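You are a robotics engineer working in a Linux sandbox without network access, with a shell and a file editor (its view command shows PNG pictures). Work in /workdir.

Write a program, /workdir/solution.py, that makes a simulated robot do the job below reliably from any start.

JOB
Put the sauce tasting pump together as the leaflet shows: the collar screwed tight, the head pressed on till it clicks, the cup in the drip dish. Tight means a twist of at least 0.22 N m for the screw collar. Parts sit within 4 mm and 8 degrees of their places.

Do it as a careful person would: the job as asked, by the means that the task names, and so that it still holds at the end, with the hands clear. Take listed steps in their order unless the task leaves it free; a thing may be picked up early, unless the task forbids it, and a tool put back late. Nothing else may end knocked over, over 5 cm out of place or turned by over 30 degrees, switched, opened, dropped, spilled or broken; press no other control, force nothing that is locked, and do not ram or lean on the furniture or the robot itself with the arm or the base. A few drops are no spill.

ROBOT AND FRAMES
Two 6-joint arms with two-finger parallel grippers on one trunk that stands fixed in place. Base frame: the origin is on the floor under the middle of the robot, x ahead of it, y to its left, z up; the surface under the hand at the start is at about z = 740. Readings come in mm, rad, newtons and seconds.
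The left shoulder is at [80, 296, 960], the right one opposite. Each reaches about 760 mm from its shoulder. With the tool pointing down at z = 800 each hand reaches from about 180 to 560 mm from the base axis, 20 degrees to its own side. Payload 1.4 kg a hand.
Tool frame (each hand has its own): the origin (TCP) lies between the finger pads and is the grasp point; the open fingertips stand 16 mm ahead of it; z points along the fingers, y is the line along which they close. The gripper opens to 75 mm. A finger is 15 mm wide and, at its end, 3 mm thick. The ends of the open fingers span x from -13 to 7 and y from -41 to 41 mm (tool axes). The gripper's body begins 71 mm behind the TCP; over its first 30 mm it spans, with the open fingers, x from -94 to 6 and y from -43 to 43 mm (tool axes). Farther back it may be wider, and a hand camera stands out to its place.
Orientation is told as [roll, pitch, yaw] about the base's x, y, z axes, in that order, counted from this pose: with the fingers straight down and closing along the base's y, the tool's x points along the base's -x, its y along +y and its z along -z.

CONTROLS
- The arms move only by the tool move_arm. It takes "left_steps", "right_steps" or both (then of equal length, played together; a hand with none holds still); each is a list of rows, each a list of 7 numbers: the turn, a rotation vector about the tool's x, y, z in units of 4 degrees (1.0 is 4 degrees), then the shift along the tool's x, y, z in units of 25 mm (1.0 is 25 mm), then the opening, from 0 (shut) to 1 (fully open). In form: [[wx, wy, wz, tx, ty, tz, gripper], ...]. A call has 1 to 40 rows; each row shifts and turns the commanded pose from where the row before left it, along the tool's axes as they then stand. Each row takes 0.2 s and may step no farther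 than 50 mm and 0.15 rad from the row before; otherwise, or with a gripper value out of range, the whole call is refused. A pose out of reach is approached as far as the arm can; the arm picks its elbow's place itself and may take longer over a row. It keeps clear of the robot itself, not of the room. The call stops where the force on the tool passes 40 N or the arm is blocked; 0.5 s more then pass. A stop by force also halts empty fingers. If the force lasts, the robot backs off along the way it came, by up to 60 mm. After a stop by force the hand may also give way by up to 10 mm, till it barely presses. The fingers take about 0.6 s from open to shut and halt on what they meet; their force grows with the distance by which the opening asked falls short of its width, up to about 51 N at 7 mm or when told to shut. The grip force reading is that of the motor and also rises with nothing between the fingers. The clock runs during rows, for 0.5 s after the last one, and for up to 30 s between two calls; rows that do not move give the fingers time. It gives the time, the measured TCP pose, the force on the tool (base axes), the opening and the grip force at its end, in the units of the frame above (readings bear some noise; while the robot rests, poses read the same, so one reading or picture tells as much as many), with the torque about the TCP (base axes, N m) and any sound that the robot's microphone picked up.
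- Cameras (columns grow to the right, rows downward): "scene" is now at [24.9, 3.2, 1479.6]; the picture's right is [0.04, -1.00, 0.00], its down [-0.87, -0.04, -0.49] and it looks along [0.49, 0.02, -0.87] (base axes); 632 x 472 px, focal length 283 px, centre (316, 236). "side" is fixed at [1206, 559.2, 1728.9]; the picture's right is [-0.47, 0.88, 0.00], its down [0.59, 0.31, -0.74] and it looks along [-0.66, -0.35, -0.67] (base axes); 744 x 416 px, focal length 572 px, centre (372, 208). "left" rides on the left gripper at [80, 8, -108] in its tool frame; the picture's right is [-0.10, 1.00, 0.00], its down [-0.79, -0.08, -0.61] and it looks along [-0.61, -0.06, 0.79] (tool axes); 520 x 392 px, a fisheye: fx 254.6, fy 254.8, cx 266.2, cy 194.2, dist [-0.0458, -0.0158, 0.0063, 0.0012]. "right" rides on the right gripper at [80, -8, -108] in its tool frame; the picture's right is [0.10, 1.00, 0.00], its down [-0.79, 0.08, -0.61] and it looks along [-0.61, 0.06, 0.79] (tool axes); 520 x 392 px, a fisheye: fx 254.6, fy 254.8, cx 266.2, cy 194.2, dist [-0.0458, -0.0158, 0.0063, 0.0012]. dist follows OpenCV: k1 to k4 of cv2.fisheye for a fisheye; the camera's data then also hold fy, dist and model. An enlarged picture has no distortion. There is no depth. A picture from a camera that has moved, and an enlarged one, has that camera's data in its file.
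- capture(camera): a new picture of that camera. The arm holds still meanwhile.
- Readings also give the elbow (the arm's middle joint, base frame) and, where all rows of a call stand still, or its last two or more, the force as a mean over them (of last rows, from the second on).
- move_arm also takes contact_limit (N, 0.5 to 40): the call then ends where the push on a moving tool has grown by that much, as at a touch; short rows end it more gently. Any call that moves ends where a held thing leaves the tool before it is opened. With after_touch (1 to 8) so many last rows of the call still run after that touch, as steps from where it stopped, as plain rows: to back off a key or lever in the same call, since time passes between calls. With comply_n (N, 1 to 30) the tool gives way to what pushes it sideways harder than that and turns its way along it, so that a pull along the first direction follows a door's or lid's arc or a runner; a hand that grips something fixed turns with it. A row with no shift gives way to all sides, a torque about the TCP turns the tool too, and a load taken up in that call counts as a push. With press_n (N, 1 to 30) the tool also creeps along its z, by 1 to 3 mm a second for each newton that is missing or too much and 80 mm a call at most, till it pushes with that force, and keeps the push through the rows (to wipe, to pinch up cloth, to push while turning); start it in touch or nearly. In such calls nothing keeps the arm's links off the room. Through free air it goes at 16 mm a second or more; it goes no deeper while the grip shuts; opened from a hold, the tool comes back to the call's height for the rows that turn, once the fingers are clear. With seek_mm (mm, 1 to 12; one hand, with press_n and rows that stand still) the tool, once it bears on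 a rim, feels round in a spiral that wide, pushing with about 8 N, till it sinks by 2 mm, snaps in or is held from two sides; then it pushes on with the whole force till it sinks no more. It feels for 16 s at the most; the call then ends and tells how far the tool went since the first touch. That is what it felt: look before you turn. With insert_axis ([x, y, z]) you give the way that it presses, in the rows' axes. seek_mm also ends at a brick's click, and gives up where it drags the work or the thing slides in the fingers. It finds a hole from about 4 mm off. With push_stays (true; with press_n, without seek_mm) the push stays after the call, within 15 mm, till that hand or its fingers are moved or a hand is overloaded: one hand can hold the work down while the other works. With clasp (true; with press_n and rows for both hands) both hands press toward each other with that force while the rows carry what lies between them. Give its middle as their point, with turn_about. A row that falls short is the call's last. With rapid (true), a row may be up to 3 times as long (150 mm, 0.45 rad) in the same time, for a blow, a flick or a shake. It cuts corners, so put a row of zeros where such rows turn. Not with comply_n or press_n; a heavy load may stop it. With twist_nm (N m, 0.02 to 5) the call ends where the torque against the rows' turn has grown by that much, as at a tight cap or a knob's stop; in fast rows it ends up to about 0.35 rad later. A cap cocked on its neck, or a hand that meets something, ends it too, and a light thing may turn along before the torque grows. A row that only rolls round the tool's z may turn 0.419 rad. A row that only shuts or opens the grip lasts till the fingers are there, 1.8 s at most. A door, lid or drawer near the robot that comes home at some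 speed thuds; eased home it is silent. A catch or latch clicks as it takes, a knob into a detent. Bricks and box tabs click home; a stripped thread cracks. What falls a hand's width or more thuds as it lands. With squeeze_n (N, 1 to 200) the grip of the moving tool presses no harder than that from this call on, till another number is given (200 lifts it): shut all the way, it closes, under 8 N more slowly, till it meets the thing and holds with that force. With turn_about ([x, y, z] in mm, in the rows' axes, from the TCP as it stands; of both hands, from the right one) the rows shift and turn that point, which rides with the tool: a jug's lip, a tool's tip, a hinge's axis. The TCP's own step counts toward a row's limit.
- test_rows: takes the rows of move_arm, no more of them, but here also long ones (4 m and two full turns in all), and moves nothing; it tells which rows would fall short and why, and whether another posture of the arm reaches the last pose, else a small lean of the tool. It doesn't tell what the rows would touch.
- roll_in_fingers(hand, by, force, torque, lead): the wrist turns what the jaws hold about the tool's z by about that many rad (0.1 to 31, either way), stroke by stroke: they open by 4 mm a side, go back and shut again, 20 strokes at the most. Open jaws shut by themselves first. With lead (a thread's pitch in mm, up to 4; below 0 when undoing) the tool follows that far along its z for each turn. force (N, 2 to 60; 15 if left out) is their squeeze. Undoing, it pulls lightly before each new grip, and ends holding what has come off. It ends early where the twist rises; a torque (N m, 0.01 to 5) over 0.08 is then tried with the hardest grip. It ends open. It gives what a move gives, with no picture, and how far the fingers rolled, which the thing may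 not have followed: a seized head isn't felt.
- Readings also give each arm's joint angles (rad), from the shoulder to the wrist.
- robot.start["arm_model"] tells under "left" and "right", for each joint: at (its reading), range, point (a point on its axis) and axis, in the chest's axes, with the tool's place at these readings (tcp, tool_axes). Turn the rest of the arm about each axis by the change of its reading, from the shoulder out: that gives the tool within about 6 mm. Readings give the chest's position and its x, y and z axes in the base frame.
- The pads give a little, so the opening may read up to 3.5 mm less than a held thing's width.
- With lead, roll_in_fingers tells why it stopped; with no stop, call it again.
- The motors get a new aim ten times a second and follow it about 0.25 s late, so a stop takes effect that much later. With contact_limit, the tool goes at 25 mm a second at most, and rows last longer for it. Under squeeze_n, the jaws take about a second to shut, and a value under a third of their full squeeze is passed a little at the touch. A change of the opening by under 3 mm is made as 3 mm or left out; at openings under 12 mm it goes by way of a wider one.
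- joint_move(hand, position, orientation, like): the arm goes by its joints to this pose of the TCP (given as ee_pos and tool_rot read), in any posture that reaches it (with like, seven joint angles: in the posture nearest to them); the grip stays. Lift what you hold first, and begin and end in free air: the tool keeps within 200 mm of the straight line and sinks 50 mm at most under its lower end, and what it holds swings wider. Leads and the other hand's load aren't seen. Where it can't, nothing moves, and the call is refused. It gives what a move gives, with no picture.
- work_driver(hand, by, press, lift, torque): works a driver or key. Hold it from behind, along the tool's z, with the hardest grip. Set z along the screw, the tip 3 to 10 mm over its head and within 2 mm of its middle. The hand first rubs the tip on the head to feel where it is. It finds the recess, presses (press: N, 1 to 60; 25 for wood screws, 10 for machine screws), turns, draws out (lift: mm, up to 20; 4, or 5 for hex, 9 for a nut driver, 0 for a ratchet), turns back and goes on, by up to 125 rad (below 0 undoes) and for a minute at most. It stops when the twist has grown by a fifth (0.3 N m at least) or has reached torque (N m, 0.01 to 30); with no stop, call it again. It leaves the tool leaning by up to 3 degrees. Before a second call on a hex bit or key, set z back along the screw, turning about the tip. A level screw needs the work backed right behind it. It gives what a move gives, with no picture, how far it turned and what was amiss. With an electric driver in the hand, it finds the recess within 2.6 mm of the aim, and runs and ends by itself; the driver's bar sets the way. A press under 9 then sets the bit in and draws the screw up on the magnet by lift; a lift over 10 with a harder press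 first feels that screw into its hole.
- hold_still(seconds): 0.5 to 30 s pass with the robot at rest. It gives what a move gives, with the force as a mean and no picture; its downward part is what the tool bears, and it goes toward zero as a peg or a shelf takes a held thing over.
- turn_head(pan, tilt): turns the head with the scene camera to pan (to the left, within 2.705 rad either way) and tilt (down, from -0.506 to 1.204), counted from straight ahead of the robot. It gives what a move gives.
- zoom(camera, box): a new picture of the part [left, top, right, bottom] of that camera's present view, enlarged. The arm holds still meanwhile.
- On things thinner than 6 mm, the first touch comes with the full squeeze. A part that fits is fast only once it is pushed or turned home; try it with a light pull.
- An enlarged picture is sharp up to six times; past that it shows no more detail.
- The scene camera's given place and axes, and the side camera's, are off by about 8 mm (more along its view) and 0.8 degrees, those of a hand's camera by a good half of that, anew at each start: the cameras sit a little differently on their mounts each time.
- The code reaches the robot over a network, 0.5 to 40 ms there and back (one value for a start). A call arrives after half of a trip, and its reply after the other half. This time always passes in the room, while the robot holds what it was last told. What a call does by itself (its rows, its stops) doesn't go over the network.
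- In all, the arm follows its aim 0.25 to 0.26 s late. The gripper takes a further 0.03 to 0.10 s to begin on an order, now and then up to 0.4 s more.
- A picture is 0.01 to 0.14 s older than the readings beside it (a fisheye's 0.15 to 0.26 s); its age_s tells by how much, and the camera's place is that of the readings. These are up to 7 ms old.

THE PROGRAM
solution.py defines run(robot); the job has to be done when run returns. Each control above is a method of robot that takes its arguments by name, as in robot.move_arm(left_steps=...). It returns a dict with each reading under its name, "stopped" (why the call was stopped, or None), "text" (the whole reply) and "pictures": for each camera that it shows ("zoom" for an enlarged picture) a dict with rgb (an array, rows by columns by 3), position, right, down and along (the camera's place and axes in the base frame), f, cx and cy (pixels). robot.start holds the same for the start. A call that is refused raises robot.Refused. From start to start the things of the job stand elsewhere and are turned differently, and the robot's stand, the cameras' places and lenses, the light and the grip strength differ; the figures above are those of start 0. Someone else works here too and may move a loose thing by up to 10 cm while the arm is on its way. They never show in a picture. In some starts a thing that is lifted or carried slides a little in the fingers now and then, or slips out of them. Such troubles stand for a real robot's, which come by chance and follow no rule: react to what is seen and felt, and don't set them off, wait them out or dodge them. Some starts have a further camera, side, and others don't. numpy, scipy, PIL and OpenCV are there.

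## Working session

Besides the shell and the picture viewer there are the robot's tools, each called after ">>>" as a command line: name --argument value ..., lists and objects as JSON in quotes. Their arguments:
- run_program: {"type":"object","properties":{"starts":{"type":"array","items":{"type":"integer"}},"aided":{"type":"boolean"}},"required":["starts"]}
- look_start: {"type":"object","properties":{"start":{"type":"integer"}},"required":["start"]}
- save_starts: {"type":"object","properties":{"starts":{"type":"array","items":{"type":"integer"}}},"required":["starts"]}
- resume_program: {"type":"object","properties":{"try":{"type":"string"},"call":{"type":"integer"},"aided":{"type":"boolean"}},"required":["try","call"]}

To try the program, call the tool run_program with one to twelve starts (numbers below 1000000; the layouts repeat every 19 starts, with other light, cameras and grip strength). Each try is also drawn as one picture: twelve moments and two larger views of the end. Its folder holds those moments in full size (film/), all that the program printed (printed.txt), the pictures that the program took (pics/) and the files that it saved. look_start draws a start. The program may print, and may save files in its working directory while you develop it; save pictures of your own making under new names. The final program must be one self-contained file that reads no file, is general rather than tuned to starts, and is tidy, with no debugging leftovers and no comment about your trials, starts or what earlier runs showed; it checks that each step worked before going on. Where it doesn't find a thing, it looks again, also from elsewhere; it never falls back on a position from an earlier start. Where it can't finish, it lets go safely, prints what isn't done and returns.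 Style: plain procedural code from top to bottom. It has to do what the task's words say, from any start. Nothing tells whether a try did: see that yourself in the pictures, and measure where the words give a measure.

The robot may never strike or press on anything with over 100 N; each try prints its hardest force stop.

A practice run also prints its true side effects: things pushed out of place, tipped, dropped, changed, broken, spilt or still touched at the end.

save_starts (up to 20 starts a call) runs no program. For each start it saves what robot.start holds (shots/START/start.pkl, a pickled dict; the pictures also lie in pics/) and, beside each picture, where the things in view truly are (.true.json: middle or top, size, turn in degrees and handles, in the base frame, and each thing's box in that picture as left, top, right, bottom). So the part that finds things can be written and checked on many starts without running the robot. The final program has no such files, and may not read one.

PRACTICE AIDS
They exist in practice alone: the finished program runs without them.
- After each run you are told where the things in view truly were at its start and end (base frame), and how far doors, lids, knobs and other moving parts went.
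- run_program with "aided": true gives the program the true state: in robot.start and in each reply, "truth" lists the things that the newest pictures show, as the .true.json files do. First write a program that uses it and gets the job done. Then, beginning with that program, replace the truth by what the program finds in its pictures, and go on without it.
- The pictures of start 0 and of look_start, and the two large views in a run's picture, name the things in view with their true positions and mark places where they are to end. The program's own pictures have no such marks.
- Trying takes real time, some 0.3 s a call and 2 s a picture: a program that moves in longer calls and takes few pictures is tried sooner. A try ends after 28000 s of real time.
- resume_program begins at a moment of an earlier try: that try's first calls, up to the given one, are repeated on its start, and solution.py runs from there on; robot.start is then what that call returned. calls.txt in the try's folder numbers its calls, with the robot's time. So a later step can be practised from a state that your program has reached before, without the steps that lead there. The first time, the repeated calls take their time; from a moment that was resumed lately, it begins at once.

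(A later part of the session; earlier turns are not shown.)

View /workdir/m.png

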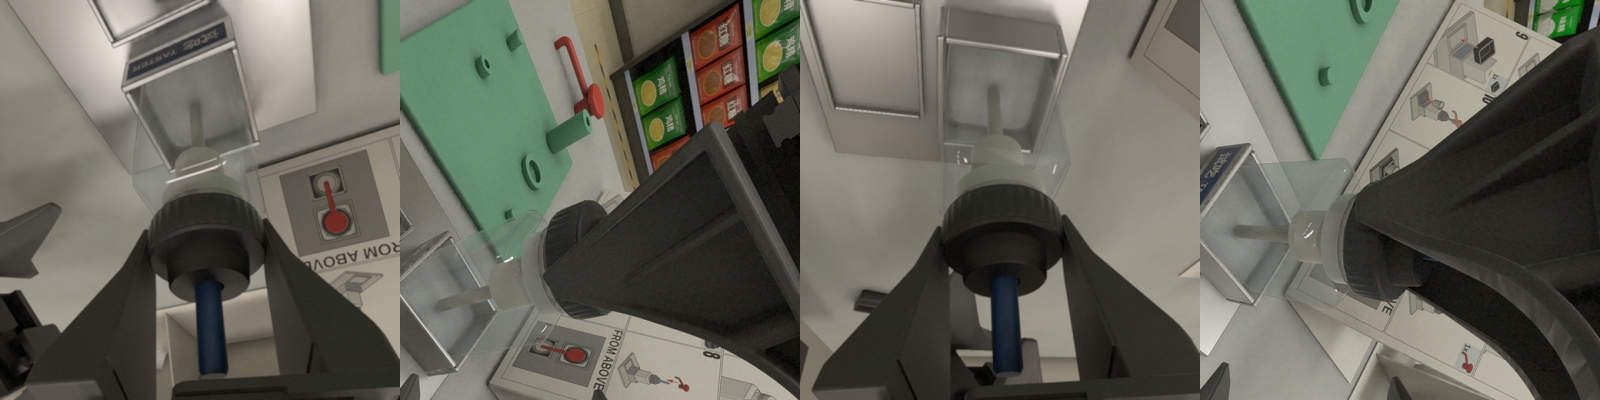

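>>> run_program --starts '[229,230,232,233,234,235,236,237,238,244]'

```text
start 229: the program ran to its end; ended at 1224 s after 1086 calls; force stops 0; side effects: pump ball on the floor; picture: runs/068_start229/film.png
truly, at the start (base frame, mm): square pump jar middle [462.0, -265.0, 792.0], turned 147.0 degrees; pump barrel middle [315.0, 197.0, 761.0], turned 48.0 degrees; valve ball middle [229.0, 81.0, 754.0], turned -109.0 degrees; pump spring middle [449.0, 135.0, 758.0], turned 19.0 degrees; pump piston middle [468.0, 27.0, 773.0], turned -121.0 degrees; drip dish middle [309.0, -334.0, 748.0], turned -25.0 degrees; tasting cup middle [542.0, -381.0, 758.0], turned 57.0 degrees; screw collar middle [570.0, -296.0, 754.0], turned 153.0 degrees; pump head middle [439.0, 338.0, 756.0], turned -174.0 degrees; drying board middle [311.0, 136.0, 767.0], turned -87.0 degrees
truly, at the end (base frame, mm): square pump jar middle [440.0, -100.0, 802.0], turned 89.0 degrees; pump barrel middle [440.0, -100.0, 813.0], turned 11.0 degrees; valve ball middle [2867.0, 1837.0, 6.0], turned -8.0 degrees; pump spring middle [441.0, -100.0, 832.0], turned 20.0 degrees; pump piston middle [440.0, -100.0, 883.0], turned -111.0 degrees; drip dish middle [309.0, -334.0, 748.0], turned -25.0 degrees; tasting cup middle [542.0, -381.0, 758.0], turned 57.0 degrees; screw collar middle [440.0, -100.0, 858.0], turned 172.0 degrees; pump head middle [439.0, 338.0, 756.0], turned -174.0 degrees
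    91 TROUBLE the jar is not where it was
    seated True ['    in seat [ 0.08  0.71 30.03  0.39 -0.66 -0.32]'] []
    turned
    910 TROUBLE the collar does not sit right
    seated True ['    in seat [ 0.04  0.37 29.81 -0.28 -0.18 -0.41]'] []
calls 1086 pics 220 real 981 cpu 124

start 230: the program ran to its end; ended at 1417 s after 1336 calls; force stops 0; side effects: none; picture: runs/068_start230/film.png
truly, at the start (base frame, mm): square pump jar middle [520.0, -61.0, 792.0], turned -114.0 degrees; pump barrel middle [410.0, 337.0, 753.0], turned -166.0 degrees; valve ball middle [249.0, 118.0, 746.0], turned -176.0 degrees; pump spring middle [209.0, 487.0, 758.0], turned -11.0 degrees; pump piston middle [244.0, -49.0, 773.0], turned 104.0 degrees; drip dish middle [233.0, -149.0, 748.0], turned 48.0 degrees; tasting cup middle [458.0, -203.0, 758.0], turned 176.0 degrees; screw collar middle [218.0, -265.0, 754.0], turned 87.0 degrees; pump head middle [401.0, 166.0, 756.0], turned 92.0 degrees; drying board middle [250.0, 277.0, 767.0], turned -98.0 degrees; pump stand middle [358.0, 50.0, 760.0], turned -90.0 degrees; pump leaflet middle [564.0, 290.0, 873.0], turned -90.0 degrees
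truly, at the end (base frame, mm): square pump jar middle [390.0, 50.0, 802.0], turned 180.0 degrees; pump barrel middle [390.0, 50.0, 813.0], turned -58.0 degrees; valve ball middle [249.0, 118.0, 746.0], turned -176.0 degrees; pump spring middle [388.0, 51.0, 832.0], turned -19.0 degrees; pump piston middle [389.0, 50.0, 883.0], turned -144.0 degrees; drip dish middle [233.0, -149.0, 748.0], turned 48.0 degrees; tasting cup middle [458.0, -203.0, 758.0], turned 176.0 degrees; screw collar middle [390.0, 50.0, 858.0], turned -66.0 degrees; pump head middle [401.0, 166.0, 756.0], turned 92.0 degrees; pump leaflet middle [564.0, 290.0, 873.0], turned -90.0 degrees; drying board middle [250.0, 277.0, 767.0], turned -98.0 degrees
    335 TROUBLE the right arm was stopped: stopped in row 7 (right hand): the held thing left the tool; the commanded pose is now the measured one
    seated False ['    in seat [  -0.32   -3.29 -120.2     1.06   -1.81    0.05]'] []
    965 TROUBLE the collar does not sit right
    seated False ['    in seat [  -0.26   -3.54 -120.2     1.14   -1.96    0.16]'] []
    seated True ['    in seat [   0.13    1.97 -104.7    -0.88    1.95    2.34]'] ['    tug 18.99 0.99 2.59']
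    1149 TROUBLE the collar does not sit right
    seated True ['    in seat [   0.16    2.06 -104.67   -1.02    2.03    2.22]'] ['    tug 18.99 0.99 2.59']
calls 1336 pics 218 real 1174 cpu 158

start 232: the program ran to its end; ended at 1099 s after 1061 calls; force stops 0; side effects: none; picture: runs/068_start232/film.png
truly, at the start (base frame, mm): square pump jar middle [392.0, -282.0, 792.0], turned -96.0 degrees; pump barrel middle [456.0, 363.0, 753.0], turned -52.0 degrees; valve ball middle [312.0, 212.0, 754.0], turned -180.0 degrees; pump spring middle [299.0, -50.0, 758.0], turned -125.0 degrees; pump piston middle [351.0, 282.0, 773.0], turned -75.0 degrees; drip dish middle [533.0, -527.0, 748.0], turned -105.0 degrees; tasting cup middle [392.0, -476.0, 758.0], turned 7.0 degrees; screw collar middle [304.0, -111.0, 754.0], turned -90.0 degrees; pump head middle [343.0, 96.0, 764.0], turned 63.0 degrees; drying board middle [385.0, 123.0, 767.0], turned -91.0 degrees; pump stand middle [458.0, -100.0, 760.0], turned -90.0 degrees; pump leaflet middle [662.0, 113.0, 873.0], turned -91.0 degrees
truly, at the end (base frame, mm): square pump jar middle [490.0, -100.0, 802.0], turned -91.0 degrees; pump barrel middle [490.0, -100.0, 813.0], turned 124.0 degrees; valve ball middle [312.0, 212.0, 754.0], turned -180.0 degrees; pump spring middle [492.0, -100.0, 832.0], turned 166.0 degrees; pump piston middle [490.0, -100.0, 883.0], turned -80.0 degrees; drip dish middle [533.0, -527.0, 748.0], turned -105.0 degrees; tasting cup middle [392.0, -476.0, 758.0], turned 7.0 degrees; screw collar middle [490.0, -100.0, 858.0], turned -161.0 degrees; pump head middle [343.0, 96.0, 764.0], turned 63.0 degrees
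    seated True ['    in seat [ -0.01   0.21 -60.05  -0.13   0.25  -0.62]'] []
    turned
    883 TROUBLE the collar does not sit right
    seated True ['    in seat [ -0.04  -0.08 -60.04  -0.35  -0.12  -0.41]'] []
calls 1061 pics 168 real 938 cpu 115

start 233: the program ran to its end; ended at 1037 s after 958 calls; force stops 0; side effects: none; picture: runs/068_start233/film.png
truly, at the start (base frame, mm): square pump jar middle [504.0, -321.0, 792.0], turned -172.0 degrees; pump barrel middle [204.0, -10.0, 753.0], turned 5.0 degrees; valve ball middle [364.0, 215.0, 754.0], turned -62.0 degrees; pump spring middle [227.0, 211.0, 758.0], turned 143.0 degrees; pump piston middle [346.0, 344.0, 773.0], turned -109.0 degrees; drip dish middle [195.0, -384.0, 748.0], turned 134.0 degrees; tasting cup middle [467.0, -440.0, 758.0], turned 178.0 degrees; screw collar middle [268.0, -234.0, 754.0], turned 171.0 degrees; pump head middle [383.0, 92.0, 764.0], turned -67.0 degrees; pump stand middle [358.0, -100.0, 760.0], turned -90.0 degrees; drying board middle [356.0, 143.0, 767.0], turned -91.0 degrees; pump leaflet middle [567.0, 144.0, 873.0], turned -92.0 degrees
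truly, at the end (base frame, mm): square pump jar middle [390.0, -100.0, 802.0], turned 179.0 degrees; pump barrel middle [390.0, -101.0, 813.0], turned 36.0 degrees; valve ball middle [364.0, 215.0, 754.0], turned -62.0 degrees; pump spring middle [391.0, -101.0, 832.0], turned 110.0 degrees; pump piston middle [390.0, -101.0, 883.0], turned -98.0 degrees; drip dish middle [195.0, -384.0, 748.0], turned 134.0 degrees; tasting cup middle [467.0, -440.0, 758.0], turned 178.0 degrees; screw collar middle [390.0, -100.0, 858.0], turned -94.0 degrees; pump head middle [383.0, 92.0, 764.0], turned -67.0 degrees; drying board middle [356.0, 143.0, 767.0], turned -91.0 degrees
    seated True ['    in seat [  0.31  -0.02 105.54  -0.23  -0.9    1.14]'] []
    791 TROUBLE the collar does not sit right
    seated True ['    in seat [  0.37  -0.   105.42  -0.93  -0.89   0.75]'] []
calls 958 pics 165 real 867 cpu 102

start 234: the program ran to its end; ended at 1083 s after 1034 calls; force stops 0; side effects: none; picture: runs/068_start234/film.png
truly, at the start (base frame, mm): square pump jar middle [512.0, -207.0, 792.0], turned -15.0 degrees; pump barrel middle [291.0, 120.0, 761.0], turned -95.0 degrees; valve ball middle [237.0, 65.0, 746.0], turned -50.0 degrees; pump spring middle [486.0, 113.0, 758.0], turned 91.0 degrees; pump piston middle [464.0, 58.0, 773.0], turned -92.0 degrees; drip dish middle [438.0, -391.0, 748.0], turned -38.0 degrees; tasting cup middle [408.0, -230.0, 758.0], turned 15.0 degrees; screw collar middle [305.0, -270.0, 754.0], turned 129.0 degrees; pump head middle [362.0, 299.0, 762.0], turned -139.0 degrees; drying board middle [370.0, 195.0, 767.0], turned -90.0 degrees; pump stand middle [408.0, -50.0, 760.0], turned -90.0 degrees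; pump leaflet middle [613.0, 171.0, 873.0], turned -91.0 degrees
truly, at the end (base frame, mm): square pump jar middle [440.0, -50.0, 802.0], turned 0.0 degrees; pump barrel middle [440.0, -50.0, 813.0], turned 114.0 degrees; valve ball middle [237.0, 65.0, 746.0], turned -50.0 degrees; pump spring middle [441.0, -49.0, 832.0], turned 57.0 degrees; pump piston middle [440.0, -50.0, 883.0], turned -51.0 degrees; drip dish middle [438.0, -391.0, 748.0], turned -38.0 degrees; tasting cup middle [408.0, -230.0, 758.0], turned 15.0 degrees; screw collar middle [440.0, -50.0, 858.0], turned 116.0 degrees; pump head middle [362.0, 299.0, 762.0], turned -139.0 degrees; drying board middle [370.0, 195.0, 767.0], turned -90.0 degrees
    seated True ['    in seat [  0.25   0.25 -90.04   0.22  -0.08  -0.77]'] []
    825 TROUBLE the collar does not sit right
    seated True ['    in seat [  0.36   0.27 -89.92   0.29  -0.03  -0.47]'] []
calls 1034 pics 166 real 910 cpu 103

start 235: the program ran to its end; ended at 1229 s after 1207 calls; force stops 0; side effects: none; picture: runs/068_start235/film.png
truly, at the start (base frame, mm): square pump jar middle [295.0, -86.0, 792.0], turned 113.0 degrees; pump barrel middle [432.0, 223.0, 761.0], turned 104.0 degrees; valve ball middle [240.0, 76.0, 746.0], turned -46.0 degrees; pump spring middle [258.0, 134.0, 758.0], turned -17.0 degrees; pump piston middle [404.0, 317.0, 781.0], turned -92.0 degrees; drip dish middle [387.0, -211.0, 748.0], turned 68.0 degrees; tasting cup middle [554.0, -213.0, 758.0], turned 137.0 degrees; screw collar middle [560.0, -62.0, 754.0], turned 166.0 degrees; pump head middle [318.0, 493.0, 756.0], turned -143.0 degrees; drying board middle [389.0, 269.0, 767.0], turned -82.0 degrees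; pump stand middle [408.0, 50.0, 760.0], turned -90.0 degrees; pump leaflet middle [614.0, 290.0, 873.0], turned -90.0 degrees
truly, at the end (base frame, mm): square pump jar middle [441.0, 49.0, 802.0], turned 90.0 degrees; pump barrel middle [441.0, 49.0, 813.0], turned 110.0 degrees; valve ball middle [240.0, 76.0, 746.0], turned -46.0 degrees; pump spring middle [441.0, 49.0, 832.0], turned 29.0 degrees; pump piston middle [441.0, 49.0, 883.0], turned -179.0 degrees; drip dish middle [387.0, -211.0, 748.0], turned 68.0 degrees; tasting cup middle [554.0, -213.0, 758.0], turned 137.0 degrees; screw collar middle [441.0, 49.0, 858.0], turned 173.0 degrees; pump head middle [318.0, 493.0, 756.0], turned -143.0 degrees; drying board middle [389.0, 269.0, 767.0], turned -82.0 degrees; pump leaflet middle [614.0, 290.0, 873.0], turned -90.0 degrees
    86 TROUBLE the jar is not where it was
    seated True ['    in seat [ 0.02  0.55 15.01  1.4   0.82 -0.68]'] []
    1005 TROUBLE the collar does not sit right
    seated True ['    in seat [ 0.07  0.47 15.05  0.22  0.23 -0.53]'] []
calls 1207 pics 197 real 992 cpu 132

start 236: the program ran to its end; ended at 1263 s after 1194 calls; force stops 0; side effects: none; picture: runs/068_start236/film.png
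truly, at the start (base frame, mm): square pump jar middle [520.0, -301.0, 792.0], turned -129.0 degrees; pump barrel middle [296.0, 14.0, 758.0], turned -85.0 degrees; valve ball middle [229.0, 246.0, 746.0], turned 129.0 degrees; pump spring middle [260.0, -89.0, 758.0], turned 133.0 degrees; pump piston middle [427.0, 73.0, 773.0], turned -165.0 degrees; drip dish middle [310.0, -412.0, 748.0], turned 26.0 degrees; tasting cup middle [366.0, -209.0, 758.0], turned -90.0 degrees; screw collar middle [567.0, -185.0, 754.0], turned 118.0 degrees; pump head middle [416.0, 169.0, 764.0], turned -119.0 degrees; pump stand middle [408.0, -50.0, 760.0], turned -90.0 degrees; drying board middle [384.0, 243.0, 767.0], turned -104.0 degrees; pump leaflet middle [609.0, 180.0, 873.0], turned -91.0 degrees
truly, at the end (base frame, mm): square pump jar middle [440.0, -50.0, 802.0], turned -91.0 degrees; pump barrel middle [440.0, -50.0, 813.0], turned 43.0 degrees; valve ball middle [229.0, 246.0, 746.0], turned 129.0 degrees; pump spring middle [442.0, -49.0, 832.0], turned 51.0 degrees; pump piston middle [440.0, -50.0, 883.0], turned -113.0 degrees; drip dish middle [310.0, -412.0, 748.0], turned 26.0 degrees; tasting cup middle [366.0, -209.0, 758.0], turned -90.0 degrees; screw collar middle [440.0, -50.0, 858.0], turned 104.0 degrees; pump head middle [416.0, 169.0, 764.0], turned -119.0 degrees; drying board middle [384.0, 243.0, 767.0], turned -104.0 degrees
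    316 TROUBLE the right arm was stopped: stopped in row 5 (right hand): the held thing left the tool; the commanded pose is now the measured one
    798 TROUBLE the collar is not where it was
    seated True ['    in seat [  0.11   0.18 -89.99   0.72   0.19  -0.14]'] []
    996 TROUBLE the collar does not sit right
    seated True ['    in seat [  0.21   0.14 -90.02   0.89   0.55  -0.06]'] []
calls 1194 pics 201 real 1076 cpu 151

start 237: the program ran to its end; ended at 1409 s after 1290 calls; force stops 0; side effects: none; picture: runs/068_start237/film.png
truly, at the start (base frame, mm): square pump jar middle [577.0, -102.0, 792.0], turned 33.0 degrees; pump barrel middle [507.0, 315.0, 756.0], turned -29.0 degrees; valve ball middle [349.0, 190.0, 746.0], turned -65.0 degrees; pump spring middle [379.0, 315.0, 766.0], turned 107.0 degrees; pump piston middle [434.0, 499.0, 773.0], turned 74.0 degrees; drip dish middle [376.0, -71.0, 748.0], turned -110.0 degrees; tasting cup middle [466.0, -104.0, 758.0], turned 2.0 degrees; screw collar middle [301.0, 106.0, 754.0], turned -106.0 degrees; pump head middle [473.0, 228.0, 762.0], turned 96.0 degrees; drying board middle [407.0, 325.0, 767.0], turned -81.0 degrees; pump stand middle [458.0, 100.0, 760.0], turned -90.0 degrees; pump leaflet middle [660.0, 367.0, 873.0], turned -90.0 degrees
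truly, at the end (base frame, mm): square pump jar middle [490.0, 100.0, 802.0], turned -1.0 degrees; pump barrel middle [490.0, 100.0, 813.0], turned 74.0 degrees; valve ball middle [349.0, 190.0, 746.0], turned -65.0 degrees; pump spring middle [490.0, 100.0, 832.0], turned 85.0 degrees; pump piston middle [490.0, 100.0, 883.0], turned 62.0 degrees; drip dish middle [376.0, -71.0, 748.0], turned -110.0 degrees; tasting cup middle [466.0, -104.0, 758.0], turned 2.0 degrees; screw collar middle [490.0, 100.0, 858.0], turned -112.0 degrees; pump head middle [473.0, 228.0, 762.0], turned 96.0 degrees; drying board middle [407.0, 325.0, 767.0], turned -81.0 degrees; pump leaflet middle [660.0, 367.0, 873.0], turned -90.0 degrees
    804 TROUBLE the collar is stuck short of its seat
    seated False ['    in seat [-2.66  0.29  0.57  0.14  1.79  0.16]'] ['    tug 16.61 1.38 2.3']
    940 TROUBLE the collar does not sit right
    seated False ['    in seat [-2.76  0.37  0.42  0.21  2.03  0.13]'] ['    tug 16.61 1.38 2.3']
    1013 TROUBLE the collar has caught its thread
    seated True ['    in seat [-2.76  0.37  0.42  0.21  2.03  0.13]'] ['    tug 16.61 1.38 2.3', '    tug 11.59 2.72 1.51']
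    turned
    1135 TROUBLE the collar has caught its thread
    seated True ['    in seat [-2.76  0.37  0.42  0.21  2.03  0.13]'] ['    tug 16.61 1.38 2.3', '    tug 11.59 2.72 1.51', '    tug 14.14 2.46 1.61']
calls 1290 pics 212 real 1132 cpu 154

start 238: the program ran to its end; ended at 1791 s after 1822 calls; force stops 0; side effects: none; picture: runs/068_start238/film.png
truly, at the start (base frame, mm): square pump jar middle [385.0, -275.0, 792.0], turned 171.0 degrees; pump barrel middle [426.0, 308.0, 753.0], turned -123.0 degrees; valve ball middle [354.0, 329.0, 746.0], turned -30.0 degrees; pump spring middle [370.0, 51.0, 758.0], turned -119.0 degrees; pump piston middle [292.0, 100.0, 781.0], turned -78.0 degrees; drip dish middle [369.0, -409.0, 748.0], turned -36.0 degrees; tasting cup middle [505.0, -211.0, 758.0], turned 39.0 degrees; screw collar middle [605.0, -195.0, 754.0], turned 134.0 degrees; pump head middle [242.0, 188.0, 756.0], turned 122.0 degrees; drying board middle [320.0, 195.0, 767.0], turned -90.0 degrees; pump leaflet middle [558.0, 163.0, 873.0], turned -89.0 degrees; pump stand middle [358.0, -50.0, 760.0], turned -90.0 degrees
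truly, at the end (base frame, mm): square pump jar middle [390.0, -50.0, 802.0], turned 180.0 degrees; pump barrel middle [390.0, -49.0, 813.0], turned 51.0 degrees; valve ball middle [354.0, 329.0, 746.0], turned -30.0 degrees; pump spring middle [391.0, -48.0, 832.0], turned -153.0 degrees; pump piston middle [390.0, -50.0, 883.0], turned -149.0 degrees; drip dish middle [369.0, -409.0, 748.0], turned -36.0 degrees; tasting cup middle [505.0, -211.0, 758.0], turned 39.0 degrees; screw collar middle [390.0, -50.0, 858.0], turned 93.0 degrees; pump head middle [242.0, 188.0, 756.0], turned 122.0 degrees; drying board middle [320.0, 195.0, 767.0], turned -90.0 degrees; pump leaflet middle [558.0, 163.0, 873.0], turned -89.0 degrees
    92 TROUBLE the jar is not where it was
    seated False ['    in seat [  2.92   4.29 -89.76   0.57  -0.88   2.81]'] []
    980 TROUBLE the collar does not sit right
    seated False ['    in seat [  3.12   4.45 -89.61   1.93  -2.03   1.27]'] []
    seated False ['    in seat [   2.44   -5.27 -150.34   -0.47   -0.12    1.29]'] ['    tug 17.02 1.31 2.35']
    1177 TROUBLE the collar does not sit right
    seated False ['    in seat [   2.36   -5.49 -150.44   -0.28   -0.03    1.25]'] ['    tug 17.02 1.31 2.35']
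    1383 TROUBLE the collar is stuck short of its seat
    1508 TROUBLE the collar is stuck short of its seat
    seated True ['    in seat [ 0.5   0.48 29.12 -0.74  0.78  0.74]'] ['    tug 17.02 1.31 2.35', '    tug 17.68 1.03 2.61', '    tug 19.36 1.4 2.52', '    tug 19.47 1.52 2.41']
    1650 TROUBLE the collar does not sit right
    seated True ['    in seat [ 0.49  0.32 29.24  0.6   0.22 -0.16]'] ['    tug 17.02 1.31 2.35', '    tug 17.68 1.03 2.61', '    tug 19.36 1.4 2.52', '    tug 19.47 1.52 2.41']
calls 1822 pics 290 real 1445 cpu 185

start 244: the program ran to its end; ended at 1350 s after 1325 calls; force stops 0; side effects: none; picture: runs/068_start244/film.png
truly, at the start (base frame, mm): square pump jar middle [341.0, -101.0, 792.0], turned -49.0 degrees; pump barrel middle [366.0, 272.0, 756.0], turned 104.0 degrees; valve ball middle [443.0, 394.0, 754.0], turned 171.0 degrees; pump spring middle [368.0, 368.0, 758.0], turned 99.0 degrees; pump piston middle [365.0, 210.0, 748.0], turned 88.0 degrees; drip dish middle [542.0, -277.0, 748.0], turned -15.0 degrees; tasting cup middle [403.0, -249.0, 758.0], turned 8.0 degrees; screw collar middle [499.0, -183.0, 754.0], turned 22.0 degrees; pump head middle [557.0, 373.0, 764.0], turned 16.0 degrees; drying board middle [496.0, 288.0, 767.0], turned -83.0 degrees; pump stand middle [508.0, 0.0, 760.0], turned -90.0 degrees; pump leaflet middle [720.0, 246.0, 873.0], turned -90.0 degrees
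truly, at the end (base frame, mm): square pump jar middle [540.0, 0.0, 802.0], turned -2.0 degrees; pump barrel middle [540.0, 0.0, 813.0], turned 49.0 degrees; pump spring middle [540.0, 0.0, 832.0], turned 110.0 degrees; pump piston middle [540.0, 0.0, 883.0], turned -3.0 degrees; drip dish middle [542.0, -277.0, 748.0], turned -15.0 degrees; tasting cup middle [403.0, -249.0, 758.0], turned 8.0 degrees; screw collar middle [540.0, 0.0, 858.0], turned 67.0 degrees; pump head middle [557.0, 373.0, 764.0], turned 16.0 degrees; drying board middle [496.0, 288.0, 767.0], turned -83.0 degrees
    seated False ['    in seat [  4.15  -2.64 -14.85   0.66   0.21   0.99]'] []
    860 TROUBLE the collar does not sit right
    seated False ['    in seat [  4.26  -2.82 -14.83   0.73   0.27   1.04]'] []
    seated True ['    in seat [  0.38  -0.07 -30.24   0.4    0.14  -0.18]'] ['    tug 12.08 1.58 2.35']
    1061 TROUBLE the collar does not sit right
    seated True ['    in seat [  0.42  -0.13 -30.26   0.43   0.32  -0.09]'] ['    tug 12.08 1.58 2.35']
calls 1325 pics 207 real 1104 cpu 129
```

```bash
cd /workdir && for s in 238 237 244 230; do echo "--- $s"; sed -n '/^== 6 /,/^== 7 /p' runs/068_start$s/out.txt | awk '/TROUBLE/{exit} {print}' | grep -E "off|lag|in seat| jar | barrel q0.[1-9]" | tail -24 | cut -c1-100; done; grep "^==" runs/068_start238/out.txt
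```

```text
--- 238
      #169 r barrel q0.40 sh0.16 s6 d[-0.   0.1 -0.1][2.5 0.9 0.5]
      #169 r jar q0.39 sh0.66 s1 d[ 0.3 -0.1 -0.2][0.4 0.3 0.2]
      #169 l barrel q0.53 sh0.25 s5 d[0.5 0.5 0.3][-1.5  4.  -5.2]
      #169 l jar q0.23 sh0.60 s1 d[ 0.1 -0.2  0.1][-0.3 -1.1  0.1]
    off [-1.13  1.54  0.56  3.17  0.4  -3.7 ]
      #171 r barrel q0.48 sh0.16 s0 d[ 0.1 -0.   0. ][-0.2 -0.5 -0.1]
      #171 r jar q0.43 sh0.57 s2 d[ 0.1  0.  -0. ][-1.  -0.9 -0.1]
      #171 l barrel q0.53 sh0.21 s1 d[-0.1 -0.1  0. ][-0.5  0.5 -0.3]
      #171 l jar q0.09 sh0.53 s5 d[ 0.  -0.1  0.1][-1.5 -1.1 -0.1]
    off [-0.68 -0.42  3.92 -0.41 -0.12  0.59]
      #173 r barrel q0.30 sh0.16 s1 d[ 0.1  0.1 -0.1][ 1.1 -0.6  0.1]
      #173 r jar q0.52 sh0.60 s1 d[ 0.1 -0.   0. ][-0.7  0.7  0.3]
      #173 l barrel q0.59 sh0.24 s1 d[ 0. -0.  0.][-0.5  0.4 -0.4]
      #173 l jar q0.07 sh0.54 s5 d[ 0. -0.  0.][-2.  -1.2 -0.1]
    off [ 1.11 -1.07 -1.52  0.57  1.35  0.58]
    fit: lag [-1.71 -2.63 -7.64]
      #175 r barrel q0.22 sh0.10 s0 d[ 0.  0. -0.][ 0.3 -0.   0.1]
      #175 r jar q0.39 sh0.51 s0 d[ 0.1 -0.   0. ][ 0.3 -0.3  0.1]
      #175 l barrel q0.24 sh0.09 s0 d[ 0. -0.  0.][ 0.  0. -0.]
      #175 l jar q0.13 sh0.38 s1 d[ 0.1 -0.1 -0.1][-0.8 -1.   0.3]
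    fit: off [ 0.18 -0.29  0.19  1.5   1.18  4.21]
      #176 l jar q0.38 sh0.51 s0 d[-0.2 -0.1 -0.1][-0.7 -1.1  0.8]
      #177 r jar q0.43 sh0.51 s0 d[-0.   0.2  0.1][-0.8  0.6 -0.3]
    in seat [  2.92   4.29 -89.76   0.57  -0.88   2.81]
--- 237
      #136 l jar q0.38 sh0.63 s0 d[-0.1 -0.1 -0.1][-0.  -0.4 -0.2]
      #136 r barrel q0.69 sh0.63 s0 d[0. 0. 0.][ 0.1 -0.1  0.2]
      #136 r jar q0.41 sh0.58 s0 d[0.  0.1 0.1][-0. -0.  0.]
    off [-0.21 -0.11  0.17  0.37 -0.06  0.02]
      #138 l barrel q0.79 sh0.15 s0 d[ 0.  0. -0.][ 0.4 -0.3  0.1]
      #138 l jar q0.31 sh0.58 s0 d[-0.2 -0.  -0. ][ 0.1 -0.4 -0. ]
      #138 r barrel q0.37 sh0.25 s7 d[-0.2  0.5 -0.3][-0.2 -2.  -5.7]
      #138 r jar q0.53 sh0.65 s1 d[0.  0.2 0.2][ 1.  -0.5 -1.6]
    off [-0.12 -0.36 -0.69  0.62  0.31  1.19]
      #140 l barrel q0.71 sh0.13 s0 d[-0.1  0.   0. ][-0.2  0.7 -0.1]
      #140 l jar q0.29 sh0.58 s1 d[-0.1 -0.1 -0. ][ 0.1 -0.9  0. ]
      #140 r barrel q0.21 sh0.29 s10 d[ 0.4  0.2 -0.3][ 0.4 -2.2 -1.4]
      #140 r jar q0.52 sh0.65 s0 d[0.1 0.1 0.2][-0.1  0.3 -0.2]
    off [ 0.05 -0.03  0.03  0.7   0.22  0.22]
      #142 l barrel q0.69 sh0.14 s0 d[ 0. -0. -0.][-0.3  0.  -0. ]
      #142 l jar q0.29 sh0.58 s2 d[-0.3 -0.  -0.1][-0.4 -1.3  0.1]
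      #142 r barrel q0.45 sh0.24 s13 d[ 0.3  0.5 -0.4][-0.6 -2.5 -3.1]
      #142 r jar q0.46 sh0.68 s9 d[-0.3 -0.2  0. ][1.3 1.4 1.4]
    off [ 0.46  0.3   0.4   0.84  3.01 -1.68]
    fit: lag [-2.11  1.98 -7.29]
      #144 l jar q0.18 sh0.51 s2 d[-0.1 -0.1 -0.2][ 0.3 -2.3  1.2]
      #144 r barrel q0.34 sh0.26 s3 d[ 0.2  0.1 -0. ][-0.3 -0.8 -1.1]
      #144 r jar q0.52 sh0.51 s0 d[ 0.1 -0.   0.1][-0.   0.   0.5]
    fit: off [ 0.04  0.12 -0.12  0.81  0.05  5.95]
--- 244
      #150 l jar q0.53 sh0.48 s0 d[ 0. -0. -0.][0.1 0.2 0.1]
    off [ 0.16 -0.34 -0.44  1.17 -0.35  0.19]
      #152 r barrel q0.49 sh0.32 s0 d[0.  0.1 0. ][-0.2  0.5  0.3]
      #152 r jar q0.27 sh0.58 s0 d[ 0.2 -0.   0. ][-0.3  0.5 -0.1]
      #152 l barrel q0.55 sh0.27 s1 d[-0.2  0.   0. ][ 0.2  1.1 -0.1]
      #152 l jar q0.45 sh0.58 s0 d[ 0.  -0.1  0.2][-0.3 -0.   0.2]
    off [-0.09  0.07 -0.1   0.05 -0.86  0.69]
      #154 r barrel q0.45 sh0.31 s0 d[ 0.1  0.1 -0. ][-0.1 -0.1  0.1]
      #154 r jar q0.23 sh0.59 s1 d[ 0.2 -0.1  0.1][0.  0.9 0.1]
      #154 l barrel q0.63 sh0.27 s0 d[ 0.  -0.1 -0. ][-0.5 -0.2  0. ]
      #154 l jar q0.44 sh0.61 s0 d[-0.1 -0.1  0.1][0.1 0.3 0.1]
    off [-0.21  0.21 -0.23 -0.47 -0.97 -3.22]
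      #156 r barrel q0.48 sh0.24 s1 d[-0.1 -0.1  0. ][-0.8  0.5 -0.1]
      #156 r jar q0.24 sh0.58 s2 d[ 0.2 -0.1 -0.1][-0.7  1.2 -0.1]
      #156 l barrel q0.66 sh0.18 s0 d[0.  0.1 0. ][ 0.3 -0.   0. ]
      #156 l jar q0.45 sh0.58 s0 d[-0.   0.   0.1][0.1 0.1 0.1]
    off [ 0.12 -0.15  0.01  0.03  0.06  0.71]
    fit: lag [-3.48 -3.26 -8.42]
      #158 r jar q0.29 sh0.34 s1 d[0. 0. 0.][0.4 0.9 0.4]
      #158 l jar q0.44 sh0.52 s0 d[ 0. -0.  0.][-0.  -0.   0.1]
    fit: off [-0.65  0.49  0.15  1.21  0.25  2.22]
      #159 l jar q0.41 sh0.50 s0 d[-0.1  0.2 -0.1][-0.3 -0.4 -0.5]
      #160 r jar q0.28 sh0.48 s0 d[ 0. -0.  0.][-0.4  0.1 -0.2]
    in seat [  4.15  -2.64 -14.85   0.66   0.21   0.99]
--- 230
      #164 r barrel q0.74 sh0.23 s0 d[ 0.1 -0.  -0. ][0.5 0.3 0.3]
      #164 r jar q0.53 sh0.63 s4 d[-0.   0.1  0.1][-2.1 -0.  -0.3]
      #164 l barrel q0.62 sh0.64 s1 d[ 0. -0. -0.][-0.6 -0.1 -0.1]
      #164 l jar q0.42 sh0.65 s5 d[0.1 0.3 0.1][ 1.4 -0.3 -0.1]
    off [ 0.16  0.26  0.42 -0.21  0.17  0.95]
      #166 r jar q0.46 sh0.43 s8 d[ 0.  -0.2  0.1][-1.5  3.2  1.6]
      #166 l barrel q0.78 sh0.25 s1 d[0.1 0.2 0. ][ 0.8 -0.4  0.1]
      #166 l jar q0.32 sh0.60 s10 d[ 0.2 -0.2 -0.1][ 2.5 -1.2  0.2]
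    off [ 0.06 -0.14  0.33 -2.16  3.25  1.22]
      #168 r jar q0.59 sh0.31 s7 d[-0.2 -0.1  0.1][-1.   2.7  0.3]
      #168 l barrel q0.64 sh0.18 s0 d[-0.1  0.  -0. ][ 0.4  0.1 -0. ]
      #168 l jar q0.06 sh0.58 s2 d[ 0.  -0.   0.1][ 1.1 -0.2  0.1]
    off [-0.12 -0.05  2.3  -1.19  2.58  0.75]
      #170 r jar q0.70 sh0.33 s3 d[-0.  -0.5  0.1][0.2 1.5 0.8]
      #170 l barrel q0.54 sh0.17 s1 d[-0.1  0.2  0. ][ 0.5  0.4 -0.2]
      #170 l jar q0.06 sh0.59 s3 d[ 0.  -0.   0.1][ 1.4  0.1 -0.2]
    off [ 0.08 -0.33  0.11 -0.06  1.22  0.72]
    fit: lag [-0.34 -1.6  -9.62]
      #172 r jar q0.71 sh0.27 s0 d[-0.1 -0.1  0. ][-0.5  0.3  0.1]
      #172 l jar q0.04 sh0.50 s0 d[-0.  -0.1  0.1][ 0.3 -0.   0. ]
    fit: off [ 0.2   0.17 -0.24  0.41 -0.2   0.8 ]
      #173 l jar q0.18 sh0.46 s2 d[-0.  -0.2 -0.1][ 1.9 -1.3  1.8]
      #174 r jar q0.26 sh0.44 s4 d[ 0.1 -0.4 -0.3][ 4.6 -1.   1.9]
    in seat [  -0.32   -3.29 -120.2     1.06   -1.81    0.05]
== 0 the look round at call 0 t 0
== 1 the jar in the stand at call 75 t 108
== 2 the barrel in the jar at call 218 t 235
== 3 the spring in the barrel at call 449 t 454
== 4 the piston in the barrel at call 590 t 587
== 5 the barrel in the middle of the jar at call 716 t 697
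== 6 the collar on the jar at call 799 t 776
== 7 the collar screwed tight at call 1666 t 1571
== 99 end at call 1822 t 1791
```

```bash
cd /workdir; ls bak | tail; cat final.sh build.sh; grep -n "post_observer" src/*.py; diff -r bak/048 src
```

```text
038
039
041
042
043
044
045
046
047
final_048.py
cd /workdir; python - <<'P'
import glob,re,ast
parts=[open(f).read().strip("\n") for f in sorted(glob.glob("src/[a-x]_*.py"))]
lines=[l for l in "\n\n\n".join(parts).split("\n") if not re.match(r"\s*(note\(|report\(|TRACE\.)",l)]
text="\n".join(lines)+"\n"
ast.parse(text)
for w in ("note(","report(","TRACE","traceback"): assert w not in text,w
open("solution.py","w").write(text)
print(len(lines),"lines; longest",max(map(len,lines)))
P
python -m pyflakes solution.py 2>/dev/null
cd /workdir/src; cat [a-x]_*.py z_debug.py $1 > ../solution.py
src/i_hand.py:103:    cameras = post_observer("collar", inv(seat_of("collar")) @ pose_of("collar"), neck)
src/i_hand.py:247:def post_observer(name, turn, point):
src/i_hand.py:297:    cameras = post_observer(name, turn, mouth + 10 * UP)
src/i_hand.py:302:        cameras = post_observer(name, turn, spot(seat_of(name), z=15))diff: bak/048: No such file or directory
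```

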